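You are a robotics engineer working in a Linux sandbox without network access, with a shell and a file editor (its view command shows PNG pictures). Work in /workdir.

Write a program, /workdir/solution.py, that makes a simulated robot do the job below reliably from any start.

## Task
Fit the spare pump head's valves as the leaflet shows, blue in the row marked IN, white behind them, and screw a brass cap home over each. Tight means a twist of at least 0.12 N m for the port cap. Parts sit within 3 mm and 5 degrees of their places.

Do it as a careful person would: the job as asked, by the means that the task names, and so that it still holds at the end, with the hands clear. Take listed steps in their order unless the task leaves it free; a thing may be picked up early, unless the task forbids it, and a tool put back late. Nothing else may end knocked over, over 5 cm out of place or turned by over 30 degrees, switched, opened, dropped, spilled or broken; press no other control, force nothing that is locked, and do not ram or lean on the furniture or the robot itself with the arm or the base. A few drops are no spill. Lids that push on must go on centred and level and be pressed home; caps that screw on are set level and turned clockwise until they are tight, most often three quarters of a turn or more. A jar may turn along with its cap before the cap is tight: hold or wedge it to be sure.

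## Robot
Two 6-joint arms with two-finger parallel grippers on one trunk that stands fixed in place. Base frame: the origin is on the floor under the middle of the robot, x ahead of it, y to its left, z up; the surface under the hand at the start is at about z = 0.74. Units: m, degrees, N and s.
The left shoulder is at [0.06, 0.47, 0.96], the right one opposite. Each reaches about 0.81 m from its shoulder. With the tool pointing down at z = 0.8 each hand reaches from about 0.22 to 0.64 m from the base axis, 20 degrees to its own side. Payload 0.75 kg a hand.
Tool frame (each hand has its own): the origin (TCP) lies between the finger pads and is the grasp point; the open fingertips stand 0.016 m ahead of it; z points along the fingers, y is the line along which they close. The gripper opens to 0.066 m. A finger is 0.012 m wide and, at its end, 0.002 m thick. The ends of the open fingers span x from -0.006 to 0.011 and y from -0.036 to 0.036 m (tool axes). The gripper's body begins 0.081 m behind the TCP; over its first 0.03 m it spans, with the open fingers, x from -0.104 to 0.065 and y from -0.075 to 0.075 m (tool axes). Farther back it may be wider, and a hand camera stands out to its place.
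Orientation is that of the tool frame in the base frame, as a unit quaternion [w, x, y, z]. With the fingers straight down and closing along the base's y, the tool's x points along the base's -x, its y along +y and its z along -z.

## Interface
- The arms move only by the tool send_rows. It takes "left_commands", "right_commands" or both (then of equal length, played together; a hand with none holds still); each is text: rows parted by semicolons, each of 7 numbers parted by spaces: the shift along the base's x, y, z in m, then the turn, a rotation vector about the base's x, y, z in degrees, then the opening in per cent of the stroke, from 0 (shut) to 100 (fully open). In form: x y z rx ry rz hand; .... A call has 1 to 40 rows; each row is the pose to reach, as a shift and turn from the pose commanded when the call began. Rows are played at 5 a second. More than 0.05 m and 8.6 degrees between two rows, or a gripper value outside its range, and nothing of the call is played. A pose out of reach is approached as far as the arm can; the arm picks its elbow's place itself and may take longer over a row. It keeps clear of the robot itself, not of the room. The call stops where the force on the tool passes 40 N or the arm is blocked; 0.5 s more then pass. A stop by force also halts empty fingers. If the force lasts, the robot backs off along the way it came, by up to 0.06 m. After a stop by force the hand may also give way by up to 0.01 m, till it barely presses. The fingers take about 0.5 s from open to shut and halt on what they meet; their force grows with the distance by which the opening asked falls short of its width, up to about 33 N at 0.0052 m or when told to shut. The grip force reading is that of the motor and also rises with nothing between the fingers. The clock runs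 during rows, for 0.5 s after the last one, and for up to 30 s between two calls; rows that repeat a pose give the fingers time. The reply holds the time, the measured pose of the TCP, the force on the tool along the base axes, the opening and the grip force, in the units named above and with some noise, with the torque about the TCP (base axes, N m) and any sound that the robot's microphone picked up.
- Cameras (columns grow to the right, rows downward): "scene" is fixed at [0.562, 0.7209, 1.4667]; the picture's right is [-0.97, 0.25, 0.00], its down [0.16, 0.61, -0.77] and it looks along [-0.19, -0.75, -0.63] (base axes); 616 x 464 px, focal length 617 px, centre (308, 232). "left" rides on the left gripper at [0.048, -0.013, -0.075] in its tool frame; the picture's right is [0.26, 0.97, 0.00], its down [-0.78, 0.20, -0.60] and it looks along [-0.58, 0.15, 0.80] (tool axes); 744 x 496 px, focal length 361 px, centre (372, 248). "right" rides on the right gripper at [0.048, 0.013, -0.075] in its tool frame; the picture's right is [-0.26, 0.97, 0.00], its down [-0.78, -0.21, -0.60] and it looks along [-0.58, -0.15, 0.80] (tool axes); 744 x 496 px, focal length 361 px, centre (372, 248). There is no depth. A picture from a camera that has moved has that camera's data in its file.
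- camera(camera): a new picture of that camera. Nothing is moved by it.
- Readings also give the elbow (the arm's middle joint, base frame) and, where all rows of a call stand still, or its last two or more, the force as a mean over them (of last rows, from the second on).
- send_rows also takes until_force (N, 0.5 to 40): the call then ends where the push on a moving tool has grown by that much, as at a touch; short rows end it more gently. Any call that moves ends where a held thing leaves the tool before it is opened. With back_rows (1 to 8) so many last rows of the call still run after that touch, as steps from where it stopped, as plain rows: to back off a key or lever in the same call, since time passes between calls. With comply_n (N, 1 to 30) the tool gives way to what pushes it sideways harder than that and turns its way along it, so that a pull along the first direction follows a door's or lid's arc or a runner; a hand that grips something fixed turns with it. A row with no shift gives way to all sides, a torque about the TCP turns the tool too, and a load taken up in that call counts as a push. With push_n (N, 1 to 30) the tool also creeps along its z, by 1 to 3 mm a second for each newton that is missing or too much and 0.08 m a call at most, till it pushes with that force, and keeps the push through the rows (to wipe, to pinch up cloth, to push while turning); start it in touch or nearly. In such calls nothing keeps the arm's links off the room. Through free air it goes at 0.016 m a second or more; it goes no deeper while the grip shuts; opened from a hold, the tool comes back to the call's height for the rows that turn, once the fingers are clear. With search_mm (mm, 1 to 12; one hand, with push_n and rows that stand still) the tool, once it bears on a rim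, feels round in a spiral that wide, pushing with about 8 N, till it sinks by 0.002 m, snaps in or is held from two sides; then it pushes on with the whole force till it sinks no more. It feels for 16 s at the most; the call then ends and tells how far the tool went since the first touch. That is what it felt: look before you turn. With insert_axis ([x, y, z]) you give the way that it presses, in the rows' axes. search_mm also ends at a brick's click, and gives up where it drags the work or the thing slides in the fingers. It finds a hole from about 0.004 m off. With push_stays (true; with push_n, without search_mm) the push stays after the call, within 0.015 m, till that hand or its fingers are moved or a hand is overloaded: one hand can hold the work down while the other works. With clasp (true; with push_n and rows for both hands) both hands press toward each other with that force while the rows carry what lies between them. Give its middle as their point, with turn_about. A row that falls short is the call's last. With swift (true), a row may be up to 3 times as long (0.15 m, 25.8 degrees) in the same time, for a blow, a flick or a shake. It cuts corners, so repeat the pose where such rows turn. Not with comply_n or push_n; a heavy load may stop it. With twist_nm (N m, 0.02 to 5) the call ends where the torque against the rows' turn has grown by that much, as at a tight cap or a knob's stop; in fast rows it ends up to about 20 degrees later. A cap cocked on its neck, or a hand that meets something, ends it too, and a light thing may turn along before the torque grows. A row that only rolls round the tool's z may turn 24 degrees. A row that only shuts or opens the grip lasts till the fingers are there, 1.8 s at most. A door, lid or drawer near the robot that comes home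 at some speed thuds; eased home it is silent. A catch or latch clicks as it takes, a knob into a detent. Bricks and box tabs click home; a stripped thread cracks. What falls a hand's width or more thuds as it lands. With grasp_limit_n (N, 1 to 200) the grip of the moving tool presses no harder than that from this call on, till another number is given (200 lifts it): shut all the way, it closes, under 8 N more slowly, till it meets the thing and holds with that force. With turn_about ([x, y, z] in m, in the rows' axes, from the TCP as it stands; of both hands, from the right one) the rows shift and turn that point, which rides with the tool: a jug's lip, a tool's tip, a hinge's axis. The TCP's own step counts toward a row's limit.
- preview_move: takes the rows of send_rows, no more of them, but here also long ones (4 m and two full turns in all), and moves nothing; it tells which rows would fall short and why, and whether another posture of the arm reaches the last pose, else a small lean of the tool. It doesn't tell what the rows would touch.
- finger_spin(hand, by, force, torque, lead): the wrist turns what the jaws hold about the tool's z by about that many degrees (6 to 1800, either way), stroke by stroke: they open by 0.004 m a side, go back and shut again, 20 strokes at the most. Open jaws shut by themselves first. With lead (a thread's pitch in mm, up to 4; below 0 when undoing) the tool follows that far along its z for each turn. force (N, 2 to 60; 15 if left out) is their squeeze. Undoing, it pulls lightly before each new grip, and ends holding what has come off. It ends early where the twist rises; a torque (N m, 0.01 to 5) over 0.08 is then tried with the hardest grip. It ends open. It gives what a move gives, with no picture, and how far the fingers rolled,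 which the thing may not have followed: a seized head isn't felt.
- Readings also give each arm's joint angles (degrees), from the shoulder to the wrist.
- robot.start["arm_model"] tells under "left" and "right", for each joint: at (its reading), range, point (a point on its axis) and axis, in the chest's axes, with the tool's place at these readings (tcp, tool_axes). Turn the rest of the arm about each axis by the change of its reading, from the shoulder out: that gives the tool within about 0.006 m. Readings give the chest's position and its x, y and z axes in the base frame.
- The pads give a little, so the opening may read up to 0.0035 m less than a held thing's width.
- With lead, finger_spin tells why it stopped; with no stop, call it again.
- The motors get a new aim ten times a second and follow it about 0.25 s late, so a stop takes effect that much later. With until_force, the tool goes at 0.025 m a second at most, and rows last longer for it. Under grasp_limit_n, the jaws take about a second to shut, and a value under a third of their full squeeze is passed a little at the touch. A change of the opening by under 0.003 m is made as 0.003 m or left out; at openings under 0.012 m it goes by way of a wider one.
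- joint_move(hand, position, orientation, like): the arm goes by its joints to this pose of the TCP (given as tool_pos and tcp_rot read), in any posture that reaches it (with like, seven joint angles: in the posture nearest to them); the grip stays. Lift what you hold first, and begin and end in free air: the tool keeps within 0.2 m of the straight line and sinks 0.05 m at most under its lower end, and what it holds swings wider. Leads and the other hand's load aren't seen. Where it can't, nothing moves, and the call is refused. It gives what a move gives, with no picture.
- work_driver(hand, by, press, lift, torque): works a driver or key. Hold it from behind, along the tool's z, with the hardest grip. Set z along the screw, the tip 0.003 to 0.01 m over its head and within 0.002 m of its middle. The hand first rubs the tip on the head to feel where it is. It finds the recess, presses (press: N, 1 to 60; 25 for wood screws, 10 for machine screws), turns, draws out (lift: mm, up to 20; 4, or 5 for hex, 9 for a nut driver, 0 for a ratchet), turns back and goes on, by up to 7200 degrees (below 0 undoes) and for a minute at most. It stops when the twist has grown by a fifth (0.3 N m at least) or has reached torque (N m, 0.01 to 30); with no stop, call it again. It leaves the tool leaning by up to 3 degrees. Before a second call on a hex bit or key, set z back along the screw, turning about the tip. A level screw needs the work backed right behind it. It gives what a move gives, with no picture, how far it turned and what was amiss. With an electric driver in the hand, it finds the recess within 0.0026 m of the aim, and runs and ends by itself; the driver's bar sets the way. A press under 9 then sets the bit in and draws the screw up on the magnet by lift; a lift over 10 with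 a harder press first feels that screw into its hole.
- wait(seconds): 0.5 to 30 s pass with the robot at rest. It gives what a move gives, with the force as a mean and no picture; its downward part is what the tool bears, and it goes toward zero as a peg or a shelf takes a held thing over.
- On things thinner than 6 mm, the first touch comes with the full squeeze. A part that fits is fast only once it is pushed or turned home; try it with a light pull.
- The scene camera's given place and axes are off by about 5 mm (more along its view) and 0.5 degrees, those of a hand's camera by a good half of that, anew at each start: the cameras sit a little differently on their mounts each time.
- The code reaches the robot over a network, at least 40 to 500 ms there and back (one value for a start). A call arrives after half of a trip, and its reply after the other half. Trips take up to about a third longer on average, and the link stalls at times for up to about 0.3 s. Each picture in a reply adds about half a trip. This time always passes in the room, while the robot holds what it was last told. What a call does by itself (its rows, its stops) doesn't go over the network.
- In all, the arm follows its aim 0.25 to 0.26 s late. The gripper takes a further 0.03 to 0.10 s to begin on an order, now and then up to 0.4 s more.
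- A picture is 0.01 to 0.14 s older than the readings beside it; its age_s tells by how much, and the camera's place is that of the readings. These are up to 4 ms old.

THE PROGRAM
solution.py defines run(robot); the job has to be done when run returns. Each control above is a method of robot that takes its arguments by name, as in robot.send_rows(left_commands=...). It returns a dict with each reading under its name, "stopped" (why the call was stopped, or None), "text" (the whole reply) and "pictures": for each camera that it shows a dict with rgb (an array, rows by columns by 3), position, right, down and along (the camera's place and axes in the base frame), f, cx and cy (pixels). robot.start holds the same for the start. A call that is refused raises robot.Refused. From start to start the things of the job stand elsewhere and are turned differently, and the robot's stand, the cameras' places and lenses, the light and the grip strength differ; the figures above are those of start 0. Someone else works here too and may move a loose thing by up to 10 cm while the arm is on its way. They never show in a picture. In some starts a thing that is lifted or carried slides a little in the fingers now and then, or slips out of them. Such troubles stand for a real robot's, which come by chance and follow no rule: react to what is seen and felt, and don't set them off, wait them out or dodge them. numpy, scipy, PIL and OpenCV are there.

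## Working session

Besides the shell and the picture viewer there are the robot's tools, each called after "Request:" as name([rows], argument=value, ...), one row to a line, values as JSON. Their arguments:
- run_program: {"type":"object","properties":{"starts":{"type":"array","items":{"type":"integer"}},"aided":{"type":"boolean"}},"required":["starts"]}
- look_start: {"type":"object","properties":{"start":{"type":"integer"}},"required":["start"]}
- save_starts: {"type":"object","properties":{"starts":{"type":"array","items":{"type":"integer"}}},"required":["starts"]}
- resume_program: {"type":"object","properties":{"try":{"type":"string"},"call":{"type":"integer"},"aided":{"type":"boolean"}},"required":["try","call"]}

Start 0 reads:
t: 0.0
left_tool_pos: [0.3548, 0.2217, 1.0468]
left_tcp_rot: [-0.004, 0.0, 1.0, 0.003]
left_contact_force: [1.1, 1.0, 0.4]
left_ft_torque: [-0.02, -0.01, 0.0]
left_grip_width: 0.0659
left_finger_force: 0.1
left_joint angles: [40.1, 5.4, 0.0, 85.8, 0.1, 89.4, 40.0]
left_elbow: [0.1269, 0.414, 1.2531]
right_tool_pos: [0.2778, -0.083, 1.0734]
right_tcp_rot: [-0.003, -0.001, 1.0, -0.005]
right_contact_force: [0.3, 0.3, 0.3]
right_ft_torque: [-0.04, 0.03, -0.01]
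right_grip_width: 0.0659
right_finger_force: 0.1
right_joint angles: [60.6, 18.1, 0.0, 62.9, 0.0, 99.6, 60.5]
right_elbow: [0.1341, -0.339, 1.2269]
chest position: [0.0, -0.0, 0.9601]
chest axes: [[1.0, 0.0, 0.0], [0.0, 1.0, 0.0], [0.0, 0.0, 1.0]]
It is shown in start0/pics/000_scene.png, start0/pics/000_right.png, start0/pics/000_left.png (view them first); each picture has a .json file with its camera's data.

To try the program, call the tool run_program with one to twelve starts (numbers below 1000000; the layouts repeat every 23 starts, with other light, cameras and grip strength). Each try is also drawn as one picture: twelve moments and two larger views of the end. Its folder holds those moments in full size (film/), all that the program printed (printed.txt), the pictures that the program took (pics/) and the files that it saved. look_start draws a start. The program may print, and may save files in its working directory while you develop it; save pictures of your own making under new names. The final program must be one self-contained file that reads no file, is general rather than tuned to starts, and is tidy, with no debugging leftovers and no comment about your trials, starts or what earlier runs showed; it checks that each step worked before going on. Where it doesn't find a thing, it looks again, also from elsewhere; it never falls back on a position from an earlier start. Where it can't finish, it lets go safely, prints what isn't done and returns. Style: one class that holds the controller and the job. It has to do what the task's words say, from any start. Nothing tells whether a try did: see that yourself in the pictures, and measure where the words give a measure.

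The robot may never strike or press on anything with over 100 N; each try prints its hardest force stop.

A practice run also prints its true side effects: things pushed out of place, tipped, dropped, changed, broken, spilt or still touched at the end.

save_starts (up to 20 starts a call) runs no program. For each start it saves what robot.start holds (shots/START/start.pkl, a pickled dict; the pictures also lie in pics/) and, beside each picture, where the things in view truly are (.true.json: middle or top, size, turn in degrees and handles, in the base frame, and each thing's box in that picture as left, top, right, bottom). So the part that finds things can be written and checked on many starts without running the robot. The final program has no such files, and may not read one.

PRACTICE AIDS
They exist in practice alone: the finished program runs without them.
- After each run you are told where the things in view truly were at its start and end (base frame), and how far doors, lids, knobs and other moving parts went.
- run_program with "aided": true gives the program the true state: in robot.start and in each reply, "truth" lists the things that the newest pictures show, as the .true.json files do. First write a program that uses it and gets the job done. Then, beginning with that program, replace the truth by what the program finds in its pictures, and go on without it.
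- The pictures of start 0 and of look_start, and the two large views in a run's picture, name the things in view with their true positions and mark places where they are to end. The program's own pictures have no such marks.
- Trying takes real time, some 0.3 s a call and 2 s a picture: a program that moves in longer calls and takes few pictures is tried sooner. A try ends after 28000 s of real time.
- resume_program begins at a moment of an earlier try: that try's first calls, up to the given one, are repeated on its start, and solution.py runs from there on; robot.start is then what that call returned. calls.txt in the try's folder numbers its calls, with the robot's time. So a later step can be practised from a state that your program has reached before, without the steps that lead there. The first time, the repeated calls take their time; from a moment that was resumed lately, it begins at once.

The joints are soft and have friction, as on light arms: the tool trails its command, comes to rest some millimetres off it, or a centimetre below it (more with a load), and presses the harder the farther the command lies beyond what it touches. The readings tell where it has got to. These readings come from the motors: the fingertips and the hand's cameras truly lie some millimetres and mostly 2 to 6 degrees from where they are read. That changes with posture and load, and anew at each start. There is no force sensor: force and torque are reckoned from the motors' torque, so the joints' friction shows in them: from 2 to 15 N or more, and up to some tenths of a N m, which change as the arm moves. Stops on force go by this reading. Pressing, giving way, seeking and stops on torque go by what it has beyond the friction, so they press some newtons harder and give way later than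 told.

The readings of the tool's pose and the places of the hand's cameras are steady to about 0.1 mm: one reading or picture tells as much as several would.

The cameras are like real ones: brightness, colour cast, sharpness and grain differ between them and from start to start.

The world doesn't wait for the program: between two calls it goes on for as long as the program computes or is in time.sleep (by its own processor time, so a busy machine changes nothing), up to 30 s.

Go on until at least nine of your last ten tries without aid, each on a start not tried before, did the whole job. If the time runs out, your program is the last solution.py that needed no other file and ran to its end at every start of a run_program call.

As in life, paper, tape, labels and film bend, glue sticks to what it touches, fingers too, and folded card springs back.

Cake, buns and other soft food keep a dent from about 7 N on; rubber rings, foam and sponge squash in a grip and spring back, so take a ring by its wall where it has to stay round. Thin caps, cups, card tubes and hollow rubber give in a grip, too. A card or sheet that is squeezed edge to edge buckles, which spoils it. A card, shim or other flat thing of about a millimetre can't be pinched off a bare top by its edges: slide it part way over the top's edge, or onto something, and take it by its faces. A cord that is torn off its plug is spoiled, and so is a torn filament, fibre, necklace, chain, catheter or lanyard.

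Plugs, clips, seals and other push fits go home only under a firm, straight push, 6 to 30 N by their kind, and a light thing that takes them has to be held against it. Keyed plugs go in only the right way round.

```bash
cd /workdir; ls -laR . | head -60; cat start0/pics/*.json; nproc; free -g; python3 -c "import cv2, scipy, numpy; print(cv2.__version__, scipy.__version__, numpy.__version__)"
```

```text
.:
total 16
drwxr-xr-x  4 agent agent 4096 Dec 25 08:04 .
drwxr-xr-x 22 root  root  4096 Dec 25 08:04 ..
drwxr-xr-x  2 agent agent 4096 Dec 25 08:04 pics
drwxr-xr-x  3 agent agent 4096 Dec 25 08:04 start0

./pics:
total 8
drwxr-xr-x 2 agent agent 4096 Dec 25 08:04 .
drwxr-xr-x 4 agent agent 4096 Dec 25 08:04 ..

./start0:
total 12
drwxr-xr-x 3 agent agent 4096 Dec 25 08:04 .
drwxr-xr-x 4 agent agent 4096 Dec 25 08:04 ..
drwxr-xr-x 2 agent agent 4096 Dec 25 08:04 pics

./start0/pics:
total 1560
drwxr-xr-x 2 agent agent   4096 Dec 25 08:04 .
drwxr-xr-x 3 agent agent   4096 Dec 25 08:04 ..
-rw-r--r-- 1 agent agent    197 Jan  1  1970 000_left.json
-rw-r--r-- 1 agent agent 481749 Jan  1  1970 000_left.png
-rw-r--r-- 1 agent agent    196 Jan  1  1970 000_right.json
-rw-r--r-- 1 agent agent 573170 Jan  1  1970 000_right.png
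-rw-r--r-- 1 agent agent    197 Jan  1  1970 000_scene.json
-rw-r--r-- 1 agent agent 517165 Jan  1  1970 000_scene.png
{"position": [0.3071, 0.2084, 1.1219], "right": [-0.2559, 0.9667, 0.0086], "down": [0.781, 0.2014, 0.5912], "along": [0.5697, 0.1581, -0.8065], "f": 361.1, "cx": 372.0, "cy": 248.0, "age_s": 0.106}{"position": [0.2297, -0.0701, 1.1479], "right": [0.255, 0.9669, -0.0107], "down": [0.779, -0.1989, 0.5946], "along": [0.5727, -0.16, -0.804], "f": 361.1, "cx": 372.0, "cy": 248.0, "age_s": 0.107}{"position": [0.562, 0.7209, 1.4667], "right": [-0.9683, 0.2496, 0.0], "down": [0.1579, 0.6127, -0.7744], "along": [-0.1933, -0.7499, -0.6327], "f": 616.7, "cx": 308.0, "cy": 232.0, "age_s": 0.115}2
               total        used        free      shared  buff/cache   available
Mem:               3           0           3           0           0           3
Swap:              0           0           0
4.12.0 1.16.1 2.3.5
```

View /workdir/start0/pics/000_scene.png

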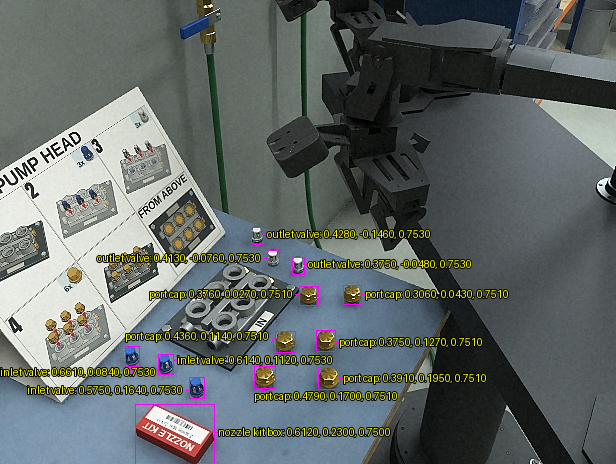

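View /workdir/start0/pics/000_right.png

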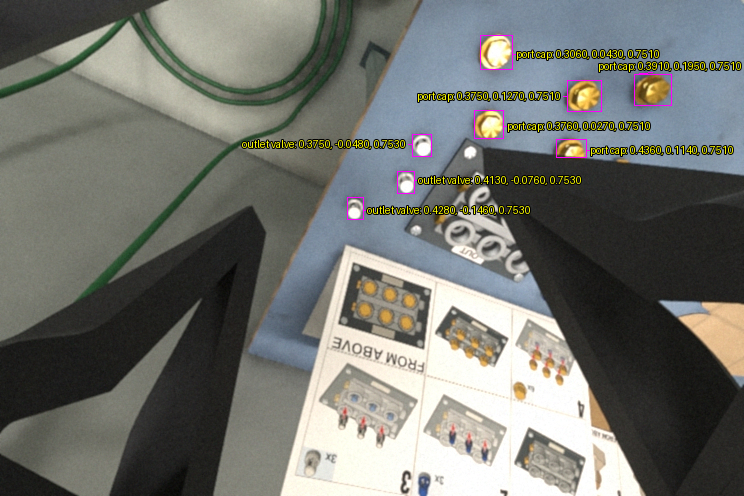

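View /workdir/start0/pics/000_left.png

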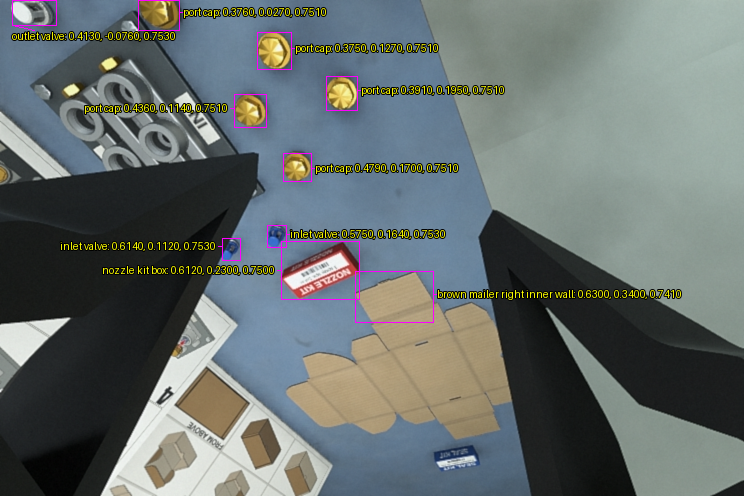

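Request:
save_starts(starts=[0,1,2,3,4,5,6,7,8,9,10,11,12,13,14,15,16,17,18,19])

```text
shots/0: start.pkl, pics/000_scene.true.json, pics/000_right.true.json, pics/000_left.true.json
shots/1: start.pkl, pics/000_scene.true.json, pics/000_right.true.json, pics/000_left.true.json
shots/2: start.pkl, pics/000_scene.true.json, pics/000_right.true.json, pics/000_left.true.json
shots/3: start.pkl, pics/000_scene.true.json, pics/000_right.true.json, pics/000_left.true.json
shots/4: start.pkl, pics/000_scene.true.json, pics/000_right.true.json, pics/000_left.true.json
shots/5: start.pkl, pics/000_scene.true.json, pics/000_right.true.json, pics/000_left.true.json
shots/6: start.pkl, pics/000_scene.true.json, pics/000_right.true.json, pics/000_left.true.json
shots/7: start.pkl, pics/000_scene.true.json, pics/000_right.true.json, pics/000_left.true.json
shots/8: start.pkl, pics/000_scene.true.json, pics/000_right.true.json, pics/000_left.true.json
shots/9: start.pkl, pics/000_scene.true.json, pics/000_right.true.json, pics/000_left.true.json
shots/10: start.pkl, pics/000_scene.true.json, pics/000_right.true.json, pics/000_left.true.json
shots/11: start.pkl, pics/000_scene.true.json, pics/000_right.true.json, pics/000_left.true.json
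shots/12: start.pkl, pics/000_scene.true.json, pics/000_right.true.json, pics/000_left.true.json
shots/13: start.pkl, pics/000_scene.true.json, pics/000_right.true.json, pics/000_left.true.json
shots/14: start.pkl, pics/000_scene.true.json, pics/000_right.true.json, pics/000_left.true.json
shots/15: start.pkl, pics/000_scene.true.json, pics/000_right.true.json, pics/000_left.true.json
shots/16: start.pkl, pics/000_scene.true.json, pics/000_right.true.json, pics/000_left.true.json
shots/17: start.pkl, pics/000_scene.true.json, pics/000_right.true.json, pics/000_left.true.json
shots/18: start.pkl, pics/000_scene.true.json, pics/000_right.true.json, pics/000_left.true.json
shots/19: start.pkl, pics/000_scene.true.json, pics/000_right.true.json, pics/000_left.true.json
```

Request:
look_start(start=1)

```text
t: 0.0
left_tool_pos: [0.3957, 0.2949, 1.0031]
left_tcp_rot: [-0.004, 0.0, 1.0, 0.002]
left_contact_force: [0.9, 0.3, -0.9]
left_ft_torque: [0.0, 0.01, -0.01]
left_grip_width: 0.066
left_finger_force: 0.0
left_joint angles: [27.6, 5.0, 0.0, 94.8, 0.0, 80.9, 27.5]
left_elbow: [0.136, 0.4298, 1.254]
right_tool_pos: [0.3504, -0.0503, 0.9629]
right_tcp_rot: [-0.004, -0.001, 1.0, -0.006]
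right_contact_force: [-0.6, 0.3, -0.7]
right_ft_torque: [-0.03, -0.01, -0.02]
right_grip_width: 0.066
right_finger_force: 0.2
right_joint angles: [55.3, 33.1, 0.0, 60.0, 0.0, 87.8, 55.2]
right_elbow: [0.1821, -0.294, 1.179]
chest position: [-0.0001, 0.0001, 0.9601]
chest axes: [[1.0, 0.0, 0.0], [0.0, 1.0, 0.0], [0.0, 0.0, 1.0]]
pictures: runs/002_start1/pics/000_scene.png, runs/002_start1/pics/000_right.png, runs/002_start1/pics/000_left.png
```

Request:
save_starts(starts=[20,21,22,23,24,25,26,27,28,29,30,31,32,33,34,35,36,37,38,39])

```text
shots/20: start.pkl, pics/000_scene.true.json, pics/000_right.true.json, pics/000_left.true.json
shots/21: start.pkl, pics/000_scene.true.json, pics/000_right.true.json, pics/000_left.true.json
shots/22: start.pkl, pics/000_scene.true.json, pics/000_right.true.json, pics/000_left.true.json
shots/23: start.pkl, pics/000_scene.true.json, pics/000_right.true.json, pics/000_left.true.json
shots/24: start.pkl, pics/000_scene.true.json, pics/000_right.true.json, pics/000_left.true.json
shots/25: start.pkl, pics/000_scene.true.json, pics/000_right.true.json, pics/000_left.true.json
shots/26: start.pkl, pics/000_scene.true.json, pics/000_right.true.json, pics/000_left.true.json
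shots/27: start.pkl, pics/000_scene.true.json, pics/000_right.true.json, pics/000_left.true.json
shots/28: start.pkl, pics/000_scene.true.json, pics/000_right.true.json, pics/000_left.true.json
shots/29: start.pkl, pics/000_scene.true.json, pics/000_right.true.json, pics/000_left.true.json
shots/30: start.pkl, pics/000_scene.true.json, pics/000_right.true.json, pics/000_left.true.json
shots/31: start.pkl, pics/000_scene.true.json, pics/000_right.true.json, pics/000_left.true.json
shots/32: start.pkl, pics/000_scene.true.json, pics/000_right.true.json, pics/000_left.true.json
shots/33: start.pkl, pics/000_scene.true.json, pics/000_right.true.json, pics/000_left.true.json
shots/34: start.pkl, pics/000_scene.true.json, pics/000_right.true.json, pics/000_left.true.json
shots/35: start.pkl, pics/000_scene.true.json, pics/000_right.true.json, pics/000_left.true.json
shots/36: start.pkl, pics/000_scene.true.json, pics/000_right.true.json, pics/000_left.true.json
shots/37: start.pkl, pics/000_scene.true.json, pics/000_right.true.json, pics/000_left.true.json
shots/38: start.pkl, pics/000_scene.true.json, pics/000_right.true.json, pics/000_left.true.json
shots/39: start.pkl, pics/000_scene.true.json, pics/000_right.true.json, pics/000_left.true.json
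```

```bash
cd /workdir; ls shots/0 shots/0/pics; cat shots/0/pics/000_scene.true.json; echo; python3 -c "
import pickle
d=pickle.load(open('shots/0/start.pkl','rb'))
for k,v in d.items():
    if k=='pictures':
        for c,p in v.items(): print(c,{a:(b if a!='rgb' else b.shape) for a,b in p.items()})
    else: print(k,repr(v))
"
```

```text
shots/0:
pics
start.pkl

shots/0/pics:
000_left.json
000_left.png
000_left.true.json
000_right.json
000_right.png
000_right.true.json
000_scene.json
000_scene.png
000_scene.true.json
{"time_s": 0.0, "things": [{"name": "inlet valve", "centre": [0.575, 0.164, 0.753], "size": [0.02, 0.02, 0.026], "yaw": -171.0, "tilt": 0, "foot_top_z": [0.74, 0.766], "box": [189, 377, 204, 398]}, {"name": "inlet valve", "centre": [0.614, 0.112, 0.753], "size": [0.02, 0.02, 0.026], "yaw": -98.0, "tilt": 0, "foot_top_z": [0.74, 0.766], "box": [158, 354, 173, 374]}, {"name": "inlet valve", "centre": [0.661, 0.084, 0.753], "size": [0.02, 0.02, 0.026], "yaw": 91.0, "tilt": 0, "foot_top_z": [0.74, 0.766], "box": [125, 346, 139, 366]}, {"name": "outlet valve", "centre": [0.428, -0.146, 0.753], "size": [0.02, 0.02, 0.026], "yaw": -130.0, "tilt": 0, "foot_top_z": [0.74, 0.766], "box": [251, 227, 263, 244]}, {"name": "outlet valve", "centre": [0.375, -0.048, 0.753], "size": [0.02, 0.02, 0.026], "yaw": -83.0, "tilt": 0, "foot_top_z": [0.74, 0.766], "box": [292, 257, 304, 274]}, {"name": "outlet valve", "centre": [0.413, -0.076, 0.753], "size": [0.02, 0.02, 0.026], "yaw": -173.0, "tilt": 0, "foot_top_z": [0.74, 0.766], "box": [267, 250, 279, 267]}, {"name": "port cap", "centre": [0.391, 0.195, 0.751], "size": [0.03, 0.03, 0.022], "yaw": -135.0, "tilt": 0, "foot_top_z": [0.74, 0.762], "box": [318, 367, 339, 389]}, {"name": "port cap", "centre": [0.479, 0.17, 0.751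], "size": [0.03, 0.03, 0.022], "yaw": 38.0, "tilt": 0, "foot_top_z": [0.74, 0.762], "box": [254, 366, 275, 388]}, {"name": "port cap", "centre": [0.375, 0.127, 0.751], "size": [0.03, 0.03, 0.022], "yaw": -136.0, "tilt": 0, "foot_top_z": [0.74, 0.762], "box": [316, 330, 335, 351]}, {"name": "port cap", "centre": [0.436, 0.114, 0.751], "size": [0.03, 0.03, 0.022], "yaw": 21.0, "tilt": 0, "foot_top_z": [0.74, 0.762], "box": [275, 331, 295, 352]}, {"name": "port cap", "centre": [0.376, 0.027, 0.751], "size": [0.03, 0.03, 0.022], "yaw": -169.0, "tilt": 0, "foot_top_z": [0.74, 0.762], "box": [299, 286, 318, 305]}, {"name": "port cap", "centre": [0.306, 0.043, 0.751], "size": [0.03, 0.03, 0.022], "yaw": -155.0, "tilt": 0, "foot_top_z": [0.74, 0.762], "box": [343, 285, 361, 304]}, {"name": "nozzle kit box", "centre": [0.612, 0.23, 0.75], "size": [0.095, 0.042, 0.02], "yaw": -42.0, "tilt": 0, "foot_top_z": [0.74, 0.76], "box": [135, 404, 214, 464]}, {"name": "brown mailer right inner wall", "centre": [0.63, 0.34, 0.741], "handles": [[0.614, 0.324, 0.741]], "moves": "turns", "axis": [-0.71, 0.71, 0.0], "pivot": [0.652, 0.362, 0.741], "now": -0.0, "shut_open": [90.0, 0.0]}]}
stopped None
text 't: 0.0\nleft_tool_pos: [0.3548, 0.2217, 1.0468]\nleft_tcp_rot: [-0.004, 0.0, 1.0, 0.003]\nleft_contact_force: [1.1, 1.0, 0.4]\nleft_ft_torque: [-0.02, -0.01, 0.0]\nleft_grip_width: 0.0659\nleft_finger_force: 0.1\nleft_joint angles: [40.1, 5.4, 0.0, 85.8, 0.1, 89.4, 40.0]\nleft_elbow: [0.1269, 0.414, 1.2531]\nright_tool_pos: [0.2778, -0.083, 1.0734]\nright_tcp_rot: [-0.003, -0.001, 1.0, -0.005]\nright_contact_force: [0.3, 0.3, 0.3]\nright_ft_torque: [-0.04, 0.03, -0.01]\nright_grip_width: 0.0659\nright_finger_force: 0.1\nright_joint angles: [60.6, 18.1, 0.0, 62.9, 0.0, 99.6, 60.5]\nright_elbow: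 [0.1341, -0.339, 1.2269]\nchest position: [0.0, -0.0, 0.9601]\nchest axes: [[1.0, 0.0, 0.0], [0.0, 1.0, 0.0], [0.0, 0.0, 1.0]]'
t 0.0
left_tool_pos [0.3548, 0.2217, 1.0468]
left_tcp_rot [-0.004, 0.0, 1.0, 0.003]
left_contact_force [1.1, 1.0, 0.4]
left_ft_torque [-0.02, -0.01, 0.0]
left_grip_width 0.0659
left_finger_force 0.1
left_joint angles [40.1, 5.4, 0.0, 85.8, 0.1, 89.4, 40.0]
left_elbow [0.1269, 0.414, 1.2531]
right_tool_pos [0.2778, -0.083, 1.0734]
right_tcp_rot [-0.003, -0.001, 1.0, -0.005]
right_contact_force [0.3, 0.3, 0.3]
right_ft_torque [-0.04, 0.03, -0.01]
right_grip_width 0.0659
right_finger_force 0.1
right_joint angles [60.6, 18.1, 0.0, 62.9, 0.0, 99.6, 60.5]
right_elbow [0.1341, -0.339, 1.2269]
chest position [0.0, -0.0, 0.9601]
chest axes [[1.0, 0.0, 0.0], [0.0, 1.0, 0.0], [0.0, 0.0, 1.0]]
scene {'position': array([0.562 , 0.7209, 1.4667]), 'right': array([-0.9683,  0.2496,  0.    ]), 'down': array([ 0.1579,  0.6127, -0.7744]), 'along': array([-0.1933, -0.7499, -0.6327]), 'f': 616.7, 'cx': 308.0, 'cy': 232.0, 'age_s': 0.115, 'rgb': (464, 616, 3)}
right {'position': array([ 0.2297, -0.0701,  1.1479]), 'right': array([ 0.255 ,  0.9669, -0.0107]), 'down': array([ 0.779 , -0.1989,  0.5946]), 'along': array([ 0.5727, -0.16  , -0.804 ]), 'f': 361.1, 'cx': 372.0, 'cy': 248.0, 'age_s': 0.107, 'rgb': (496, 744, 3)}
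left {'position': array([0.3071, 0.2084, 1.1219]), 'right': array([-0.2559,  0.9667,  0.0086]), 'down': array([0.781 , 0.2014, 0.5912]), 'along': array([ 0.5697,  0.1581, -0.8065]), 'f': 361.1, 'cx': 372.0, 'cy': 248.0, 'age_s': 0.106, 'rgb': (496, 744, 3)}
arm_model {'left': {'at': [40.09, 5.43, 0.0, 85.79, 0.1, 89.42, 40.03], 'range': [[-175.0, 175.0], [-104.0, 70.0], [0.0, 0.0], [2.0, 178.0], [-175.0, 175.0], [-105.0, 126.0], [-175.0, 175.0]], 'point': [[0.06, 0.47, -0.048], [0.06, 0.47, 0.0], [0.06, 0.47, 0.0], [0.1271, 0.4135, 0.293], [0.2801, 0.2848, 0.2888], [0.3565, 0.2204, 0.2866], [0.3555, 0.221, 0.1819]], 'axis': [[0.0, 0.0, -1.0], [0.644, 0.7651, 0.0], [0.0, 0.0, 0.0], [0.644, 0.7651, 0.0], [-0.7649, 0.6438, 0.0213], [0.6439, 0.7651, -0.0017], [0.0096, -0.0059, 0.9999]], 'slides': [False, False, False, False, False, False, False], 'tcp': [0.3547, 0.2216, 0.0869], 'tool_axes': [[-1.0, 0.0001, 0.0088], [0.0002, 1.0, 0.0059], [-0.0088, 0.0059, -0.9999]]}, 'right': {'at': [60.63, 18.13, 0.0, 62.94, 0.0, 99.62, 60.5], 'range': [[-175.0, 175.0], [-104.0, 70.0], [0.0, 0.0], [2.0, 178.0], [-175.0, 175.0], [-105.0, 126.0], [-175.0, 175.0]], 'point': [[0.06, -0.47, -0.0481], [0.06, -0.47, 0.0], [0.06, -0.47, 0.0], [0.1335, -0.3393, 0.2666], [0.2305, -0.1672, 0.2976], [0.2789, -0.0811, 0.3131], [0.2783, -0.0822, 0.2084]], 'axis': [[0.0, 0.0, 1.0], [-0.8714, 0.4905, 0.0], [0.0, 0.0, 0.0], [-0.8714, 0.4905, 0.0], [0.4846, 0.8609, 0.1552], [-0.8714, 0.4905, 0.0], [-0.0059, -0.0105, -0.9999]], 'slides': [False, False, False, False, False, False, False], 'tcp': [0.2778, -0.0832, 0.1134], 'tool_axes': [[-1.0, -0.0014, 0.0051], [-0.0014, 0.9999, -0.0105], [-0.0051, -0.0105, -0.9999]]}}
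```

View /workdir/runs/002_start1/pics/000_scene.png

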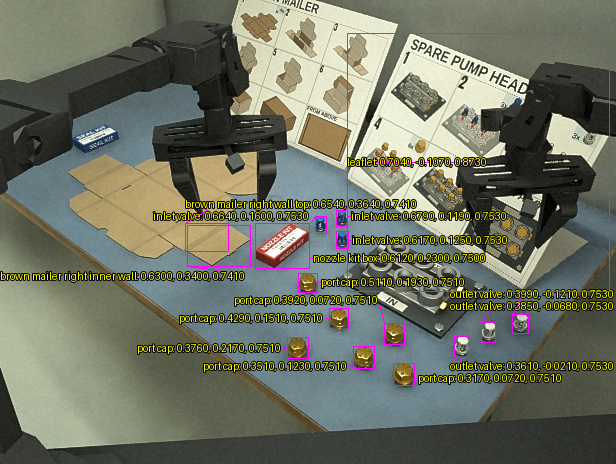

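```bash
cd /workdir; mkdir -p dev view; cat > dev/mont.py <<'E'
import pickle, numpy as np, cv2, sys
def load(s): return pickle.load(open(f'/workdir/shots/{s}/start.pkl','rb'))
if __name__=='__main__':
  for k in range(0,24,6):
    ims=[]
    for s in range(k,k+6):
        im=load(s)['pictures']['scene']['rgb'].copy()
        cv2.putText(im,str(s),(5,25),0,0.9,(255,0,0),2)
        ims.append(im)
    m=np.vstack([np.hstack(ims[:3]),np.hstack(ims[3:])])
    cv2.imwrite(f'/workdir/view/scene{k}.png',m[...,::-1])
  for s in range(40):
    d=load(s); p=d['pictures']['scene']
    print(s,p['position'],p['along'],p['f'],d['left_tool_pos'],d['right_tool_pos'],d['pictures']['left']['f'],d['pictures']['right']['f'], d['chest position'])
E
python3 dev/mont.py
```

```text
0 [0.562  0.7209 1.4667] [-0.1933 -0.7499 -0.6327] 616.7 [0.3548, 0.2217, 1.0468] [0.2778, -0.083, 1.0734] 361.1 361.1 [0.0, -0.0, 0.9601]
1 [-0.2369  0.2357  1.458 ] [ 0.7802 -0.0553 -0.6231] 637.4 [0.3957, 0.2949, 1.0031] [0.3504, -0.0503, 0.9629] 361.1 361.1 [-0.0001, 0.0001, 0.9601]
2 [0.6342 0.6325 1.4792] [-0.2792 -0.6438 -0.7125] 604.1 [0.3594, 0.2139, 1.0228] [0.3469, -0.074, 1.0174] 361.1 361.1 [-0.0, 0.0, 0.9598]
3 [0.7395 0.6933 1.4507] [-0.3599 -0.6767 -0.6423] 570.3 [0.355, 0.2215, 1.0274] [0.3481, -0.065, 1.004] 361.1 361.1 [0.0001, 0.0001, 0.9599]
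4 [0.8837 1.0178 1.5543] [-0.4158 -0.7221 -0.5529] 637.4 [0.3916, 0.4505, 1.0343] [0.3533, -0.0182, 0.9633] 361.1 361.1 [0.0001, 0.0001, 0.9601]
5 [-0.0437 -0.0429  1.5698] [ 0.5445  0.2147 -0.8108] 600.4 [0.4189, 0.3529, 1.0348] [0.3525, -0.0241, 0.9629] 361.1 361.1 [-0.0, -0.0, 0.96]
6 [0.6022 1.1453 1.5331] [-0.1315 -0.8481 -0.5133] 637.4 [0.3448, 0.2361, 1.0076] [0.3449, -0.0787, 1.0094] 361.1 361.1 [-0.0002, -0.0001, 0.96]
7 [0.8616 0.7003 1.35  ] [-0.5048 -0.6902 -0.5185] 543.7 [0.3434, 0.2385, 1.039] [0.3455, -0.0764, 1.0291] 361.1 361.1 [-0.0001, -0.0001, 0.96]
8 [0.7958 1.1215 1.4923] [-0.3683 -0.7877 -0.4939] 637.4 [0.4116, 0.4163, 1.0257] [0.3536, -0.0176, 0.9969] 361.1 361.1 [-0.0001, -0.0002, 0.9601]
9 [0.6768 0.8591 1.3657] [-0.3369 -0.7643 -0.5498] 590.4 [0.4102, 0.4106, 1.0598] [0.3536, -0.0119, 0.9633] 361.1 361.1 [0.0001, 0.0001, 0.9601]
10 [0.7415 1.0749 1.5397] [-0.2372 -0.8147 -0.5292] 637.4 [0.3608, 0.2566, 1.013] [0.3415, -0.0942, 1.0128] 361.1 361.1 [-0.0001, -0.0001, 0.9601]
11 [-0.1756 -0.2266  1.3874] [ 0.6712  0.4485 -0.5901] 600.3 [0.3999, 0.3027, 1.0517] [0.3529, -0.0297, 1.0092] 361.1 361.1 [0.0001, -0.0001, 0.9603]
12 [0.5056 0.7531 1.4767] [-0.1109 -0.7103 -0.6951] 629.1 [0.3615, 0.3274, 1.0444] [0.3538, -0.0101, 0.9949] 361.1 361.1 [-0.0002, -0.0, 0.9599]
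13 [0.4177 0.9259 1.7622] [ 0.0219 -0.6894 -0.7241] 637.4 [0.4224, 0.3282, 1.0202] [0.348, -0.065, 1.0257] 361.1 361.1 [0.0001, -0.0001, 0.9598]
14 [0.643  0.7179 1.4494] [-0.2412 -0.7265 -0.6434] 609.4 [0.3494, 0.23, 1.0124] [0.3497, -0.0544, 1.0037] 361.1 361.1 [0.0001, 0.0, 0.96]
15 [0.4802 0.9932 1.7002] [-0.0476 -0.7483 -0.6617] 637.4 [0.3713, 0.2628, 1.0385] [0.3497, -0.0531, 0.9633] 361.1 361.1 [0.0, 0.0001, 0.9601]
16 [0.5228 0.9367 1.8002] [-0.0733 -0.6611 -0.7467] 637.4 [0.3614, 0.365, 1.0555] [0.3523, -0.0317, 0.9885] 361.1 361.1 [0.0, 0.0001, 0.96]
17 [0.6615 0.5198 1.5783] [-0.2631 -0.5562 -0.7883] 627.4 [0.364, 0.2059, 0.9907] [0.277, -0.0866, 1.0617] 361.1 361.1 [-0.0, 0.0001, 0.9601]
18 [0.9401 0.1671 1.543 ] [-0.5585 -0.3295 -0.7613] 631.2 [0.3487, 0.0574, 0.9641] [0.3676, -0.2484, 1.0249] 361.1 361.1 [-0.0, -0.0, 0.9601]
19 [0.7081 0.9275 1.7852] [-0.181  -0.658  -0.7309] 637.4 [0.4341, 0.4082, 1.0272] [0.3534, -0.0104, 0.9627] 361.1 361.1 [0.0001, -0.0001, 0.9597]
20 [-0.0552  0.0212  1.5835] [ 0.5705  0.2281 -0.789 ] 637.4 [0.4557, 0.3917, 1.0156] [0.3502, -0.0506, 1.0136] 361.1 361.1 [0.0001, 0.0002, 0.9599]
21 [0.5921 0.8574 1.3498] [-0.1769 -0.8349 -0.5212] 618.0 [0.3161, 0.2738, 1.081] [0.3532, -0.0155, 0.963] 361.1 361.1 [0.0001, -0.0, 0.9601]
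22 [0.5936 0.7472 1.5239] [-0.1636 -0.6825 -0.7124] 631.6 [0.3767, 0.3684, 1.0137] [0.3521, -0.0353, 1.003] 361.1 361.1 [0.0001, -0.0001, 0.9601]
23 [-0.3261  0.0397  1.8359] [ 0.6576  0.0945 -0.7474] 637.4 [0.4457, 0.2797, 0.9871] [0.3467, -0.0711, 0.9962] 361.1 361.1 [-0.0001, -0.0001, 0.9599]
24 [0.9437 0.8257 1.76  ] [-0.4291 -0.5648 -0.7049] 637.4 [0.4225, 0.2869, 1.0213] [0.3511, -0.0435, 0.9628] 361.1 361.1 [0.0001, 0.0001, 0.96]
25 [-0.1716 -0.1956  1.3758] [ 0.6989  0.4015 -0.5918] 637.4 [0.3004, 0.1883, 1.0918] [0.4028, -0.1122, 0.9634] 361.1 361.1 [0.0, -0.0, 0.9601]
26 [0.6371 0.5958 1.5856] [-0.2468 -0.5842 -0.7732] 580.7 [0.3728, 0.2888, 1.0805] [0.3457, -0.0754, 0.9636] 361.1 361.1 [0.0001, 0.0001, 0.9599]
27 [0.6307 0.5893 1.5794] [-0.2964 -0.5189 -0.8018] 615.7 [0.3861, 0.3762, 0.9905] [0.3526, -0.0297, 0.9925] 361.1 361.1 [-0.0001, 0.0, 0.9601]
28 [0.5744 0.6676 1.4869] [-0.1887 -0.6824 -0.7062] 637.4 [0.353, 0.3105, 1.0693] [0.346, -0.0727, 0.9934] 361.1 361.1 [0.0001, -0.0, 0.96]
29 [-0.3354  0.1017  1.3262] [ 0.8715  0.1069 -0.4786] 637.4 [0.4192, 0.3596, 1.0016] [0.3501, -0.0515, 0.985] 361.1 361.1 [-0.0001, 0.0, 0.9599]
30 [0.8998 0.9757 1.6089] [-0.3792 -0.7212 -0.5798] 637.4 [0.4347, 0.3698, 1.0007] [0.3493, -0.0581, 1.0241] 361.1 361.1 [0.0, 0.0001, 0.96]
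31 [0.6332 0.7125 1.4976] [-0.3418 -0.6284 -0.6987] 597.5 [0.3195, 0.3309, 1.077] [0.2894, -0.013, 1.0377] 361.1 361.1 [-0.0001, 0.0001, 0.9599]
32 [0.8776 0.9929 1.6649] [-0.4079 -0.651  -0.6402] 637.4 [0.3095, 0.4143, 1.0376] [0.3534, -0.011, 0.963] 361.1 361.1 [0.0002, 0.0002, 0.9599]
33 [0.4552 0.8334 1.3491] [-0.0016 -0.8581 -0.5135] 637.4 [0.376, 0.2922, 1.0633] [0.349, -0.0569, 0.9636] 361.1 361.1 [-0.0, -0.0001, 0.9599]
34 [0.6033 0.7074 1.4689] [-0.2646 -0.6831 -0.6807] 591.4 [0.3151, 0.329, 1.0863] [0.353, -0.022, 0.9623] 361.1 361.1 [-0.0, 0.0, 0.9599]
35 [0.5558 1.1229 1.5579] [-0.1157 -0.8195 -0.5613] 637.4 [0.3594, 0.4021, 1.0215] [0.3519, -0.0395, 0.9941] 361.1 361.1 [-0.0, 0.0002, 0.96]
36 [-0.0712  0.0086  1.5913] [ 0.5709  0.1829 -0.8004] 637.4 [0.3833, 0.327, 1.0793] [0.2833, -0.0632, 1.0624] 361.1 361.1 [0.0001, -0.0, 0.9598]
37 [0.7312 0.5773 1.5333] [-0.3635 -0.5847 -0.7252] 614.3 [0.3823, 0.228, 1.0533] [0.2798, -0.0764, 1.074] 361.1 361.1 [-0.0001, 0.0, 0.96]
38 [0.6669 0.727  1.4065] [-0.3233 -0.7267 -0.6061] 606.6 [0.3592, 0.2139, 1.0307] [0.3488, -0.0582, 0.9632] 361.1 361.1 [0.0, -0.0001, 0.9599]
39 [0.5967 0.7557 1.4708] [-0.2062 -0.7024 -0.6813] 637.4 [0.322, 0.3303, 1.0348] [0.3536, 0.0098, 0.9625] 361.1 361.1 [0.0001, 0.0001, 0.96]
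```

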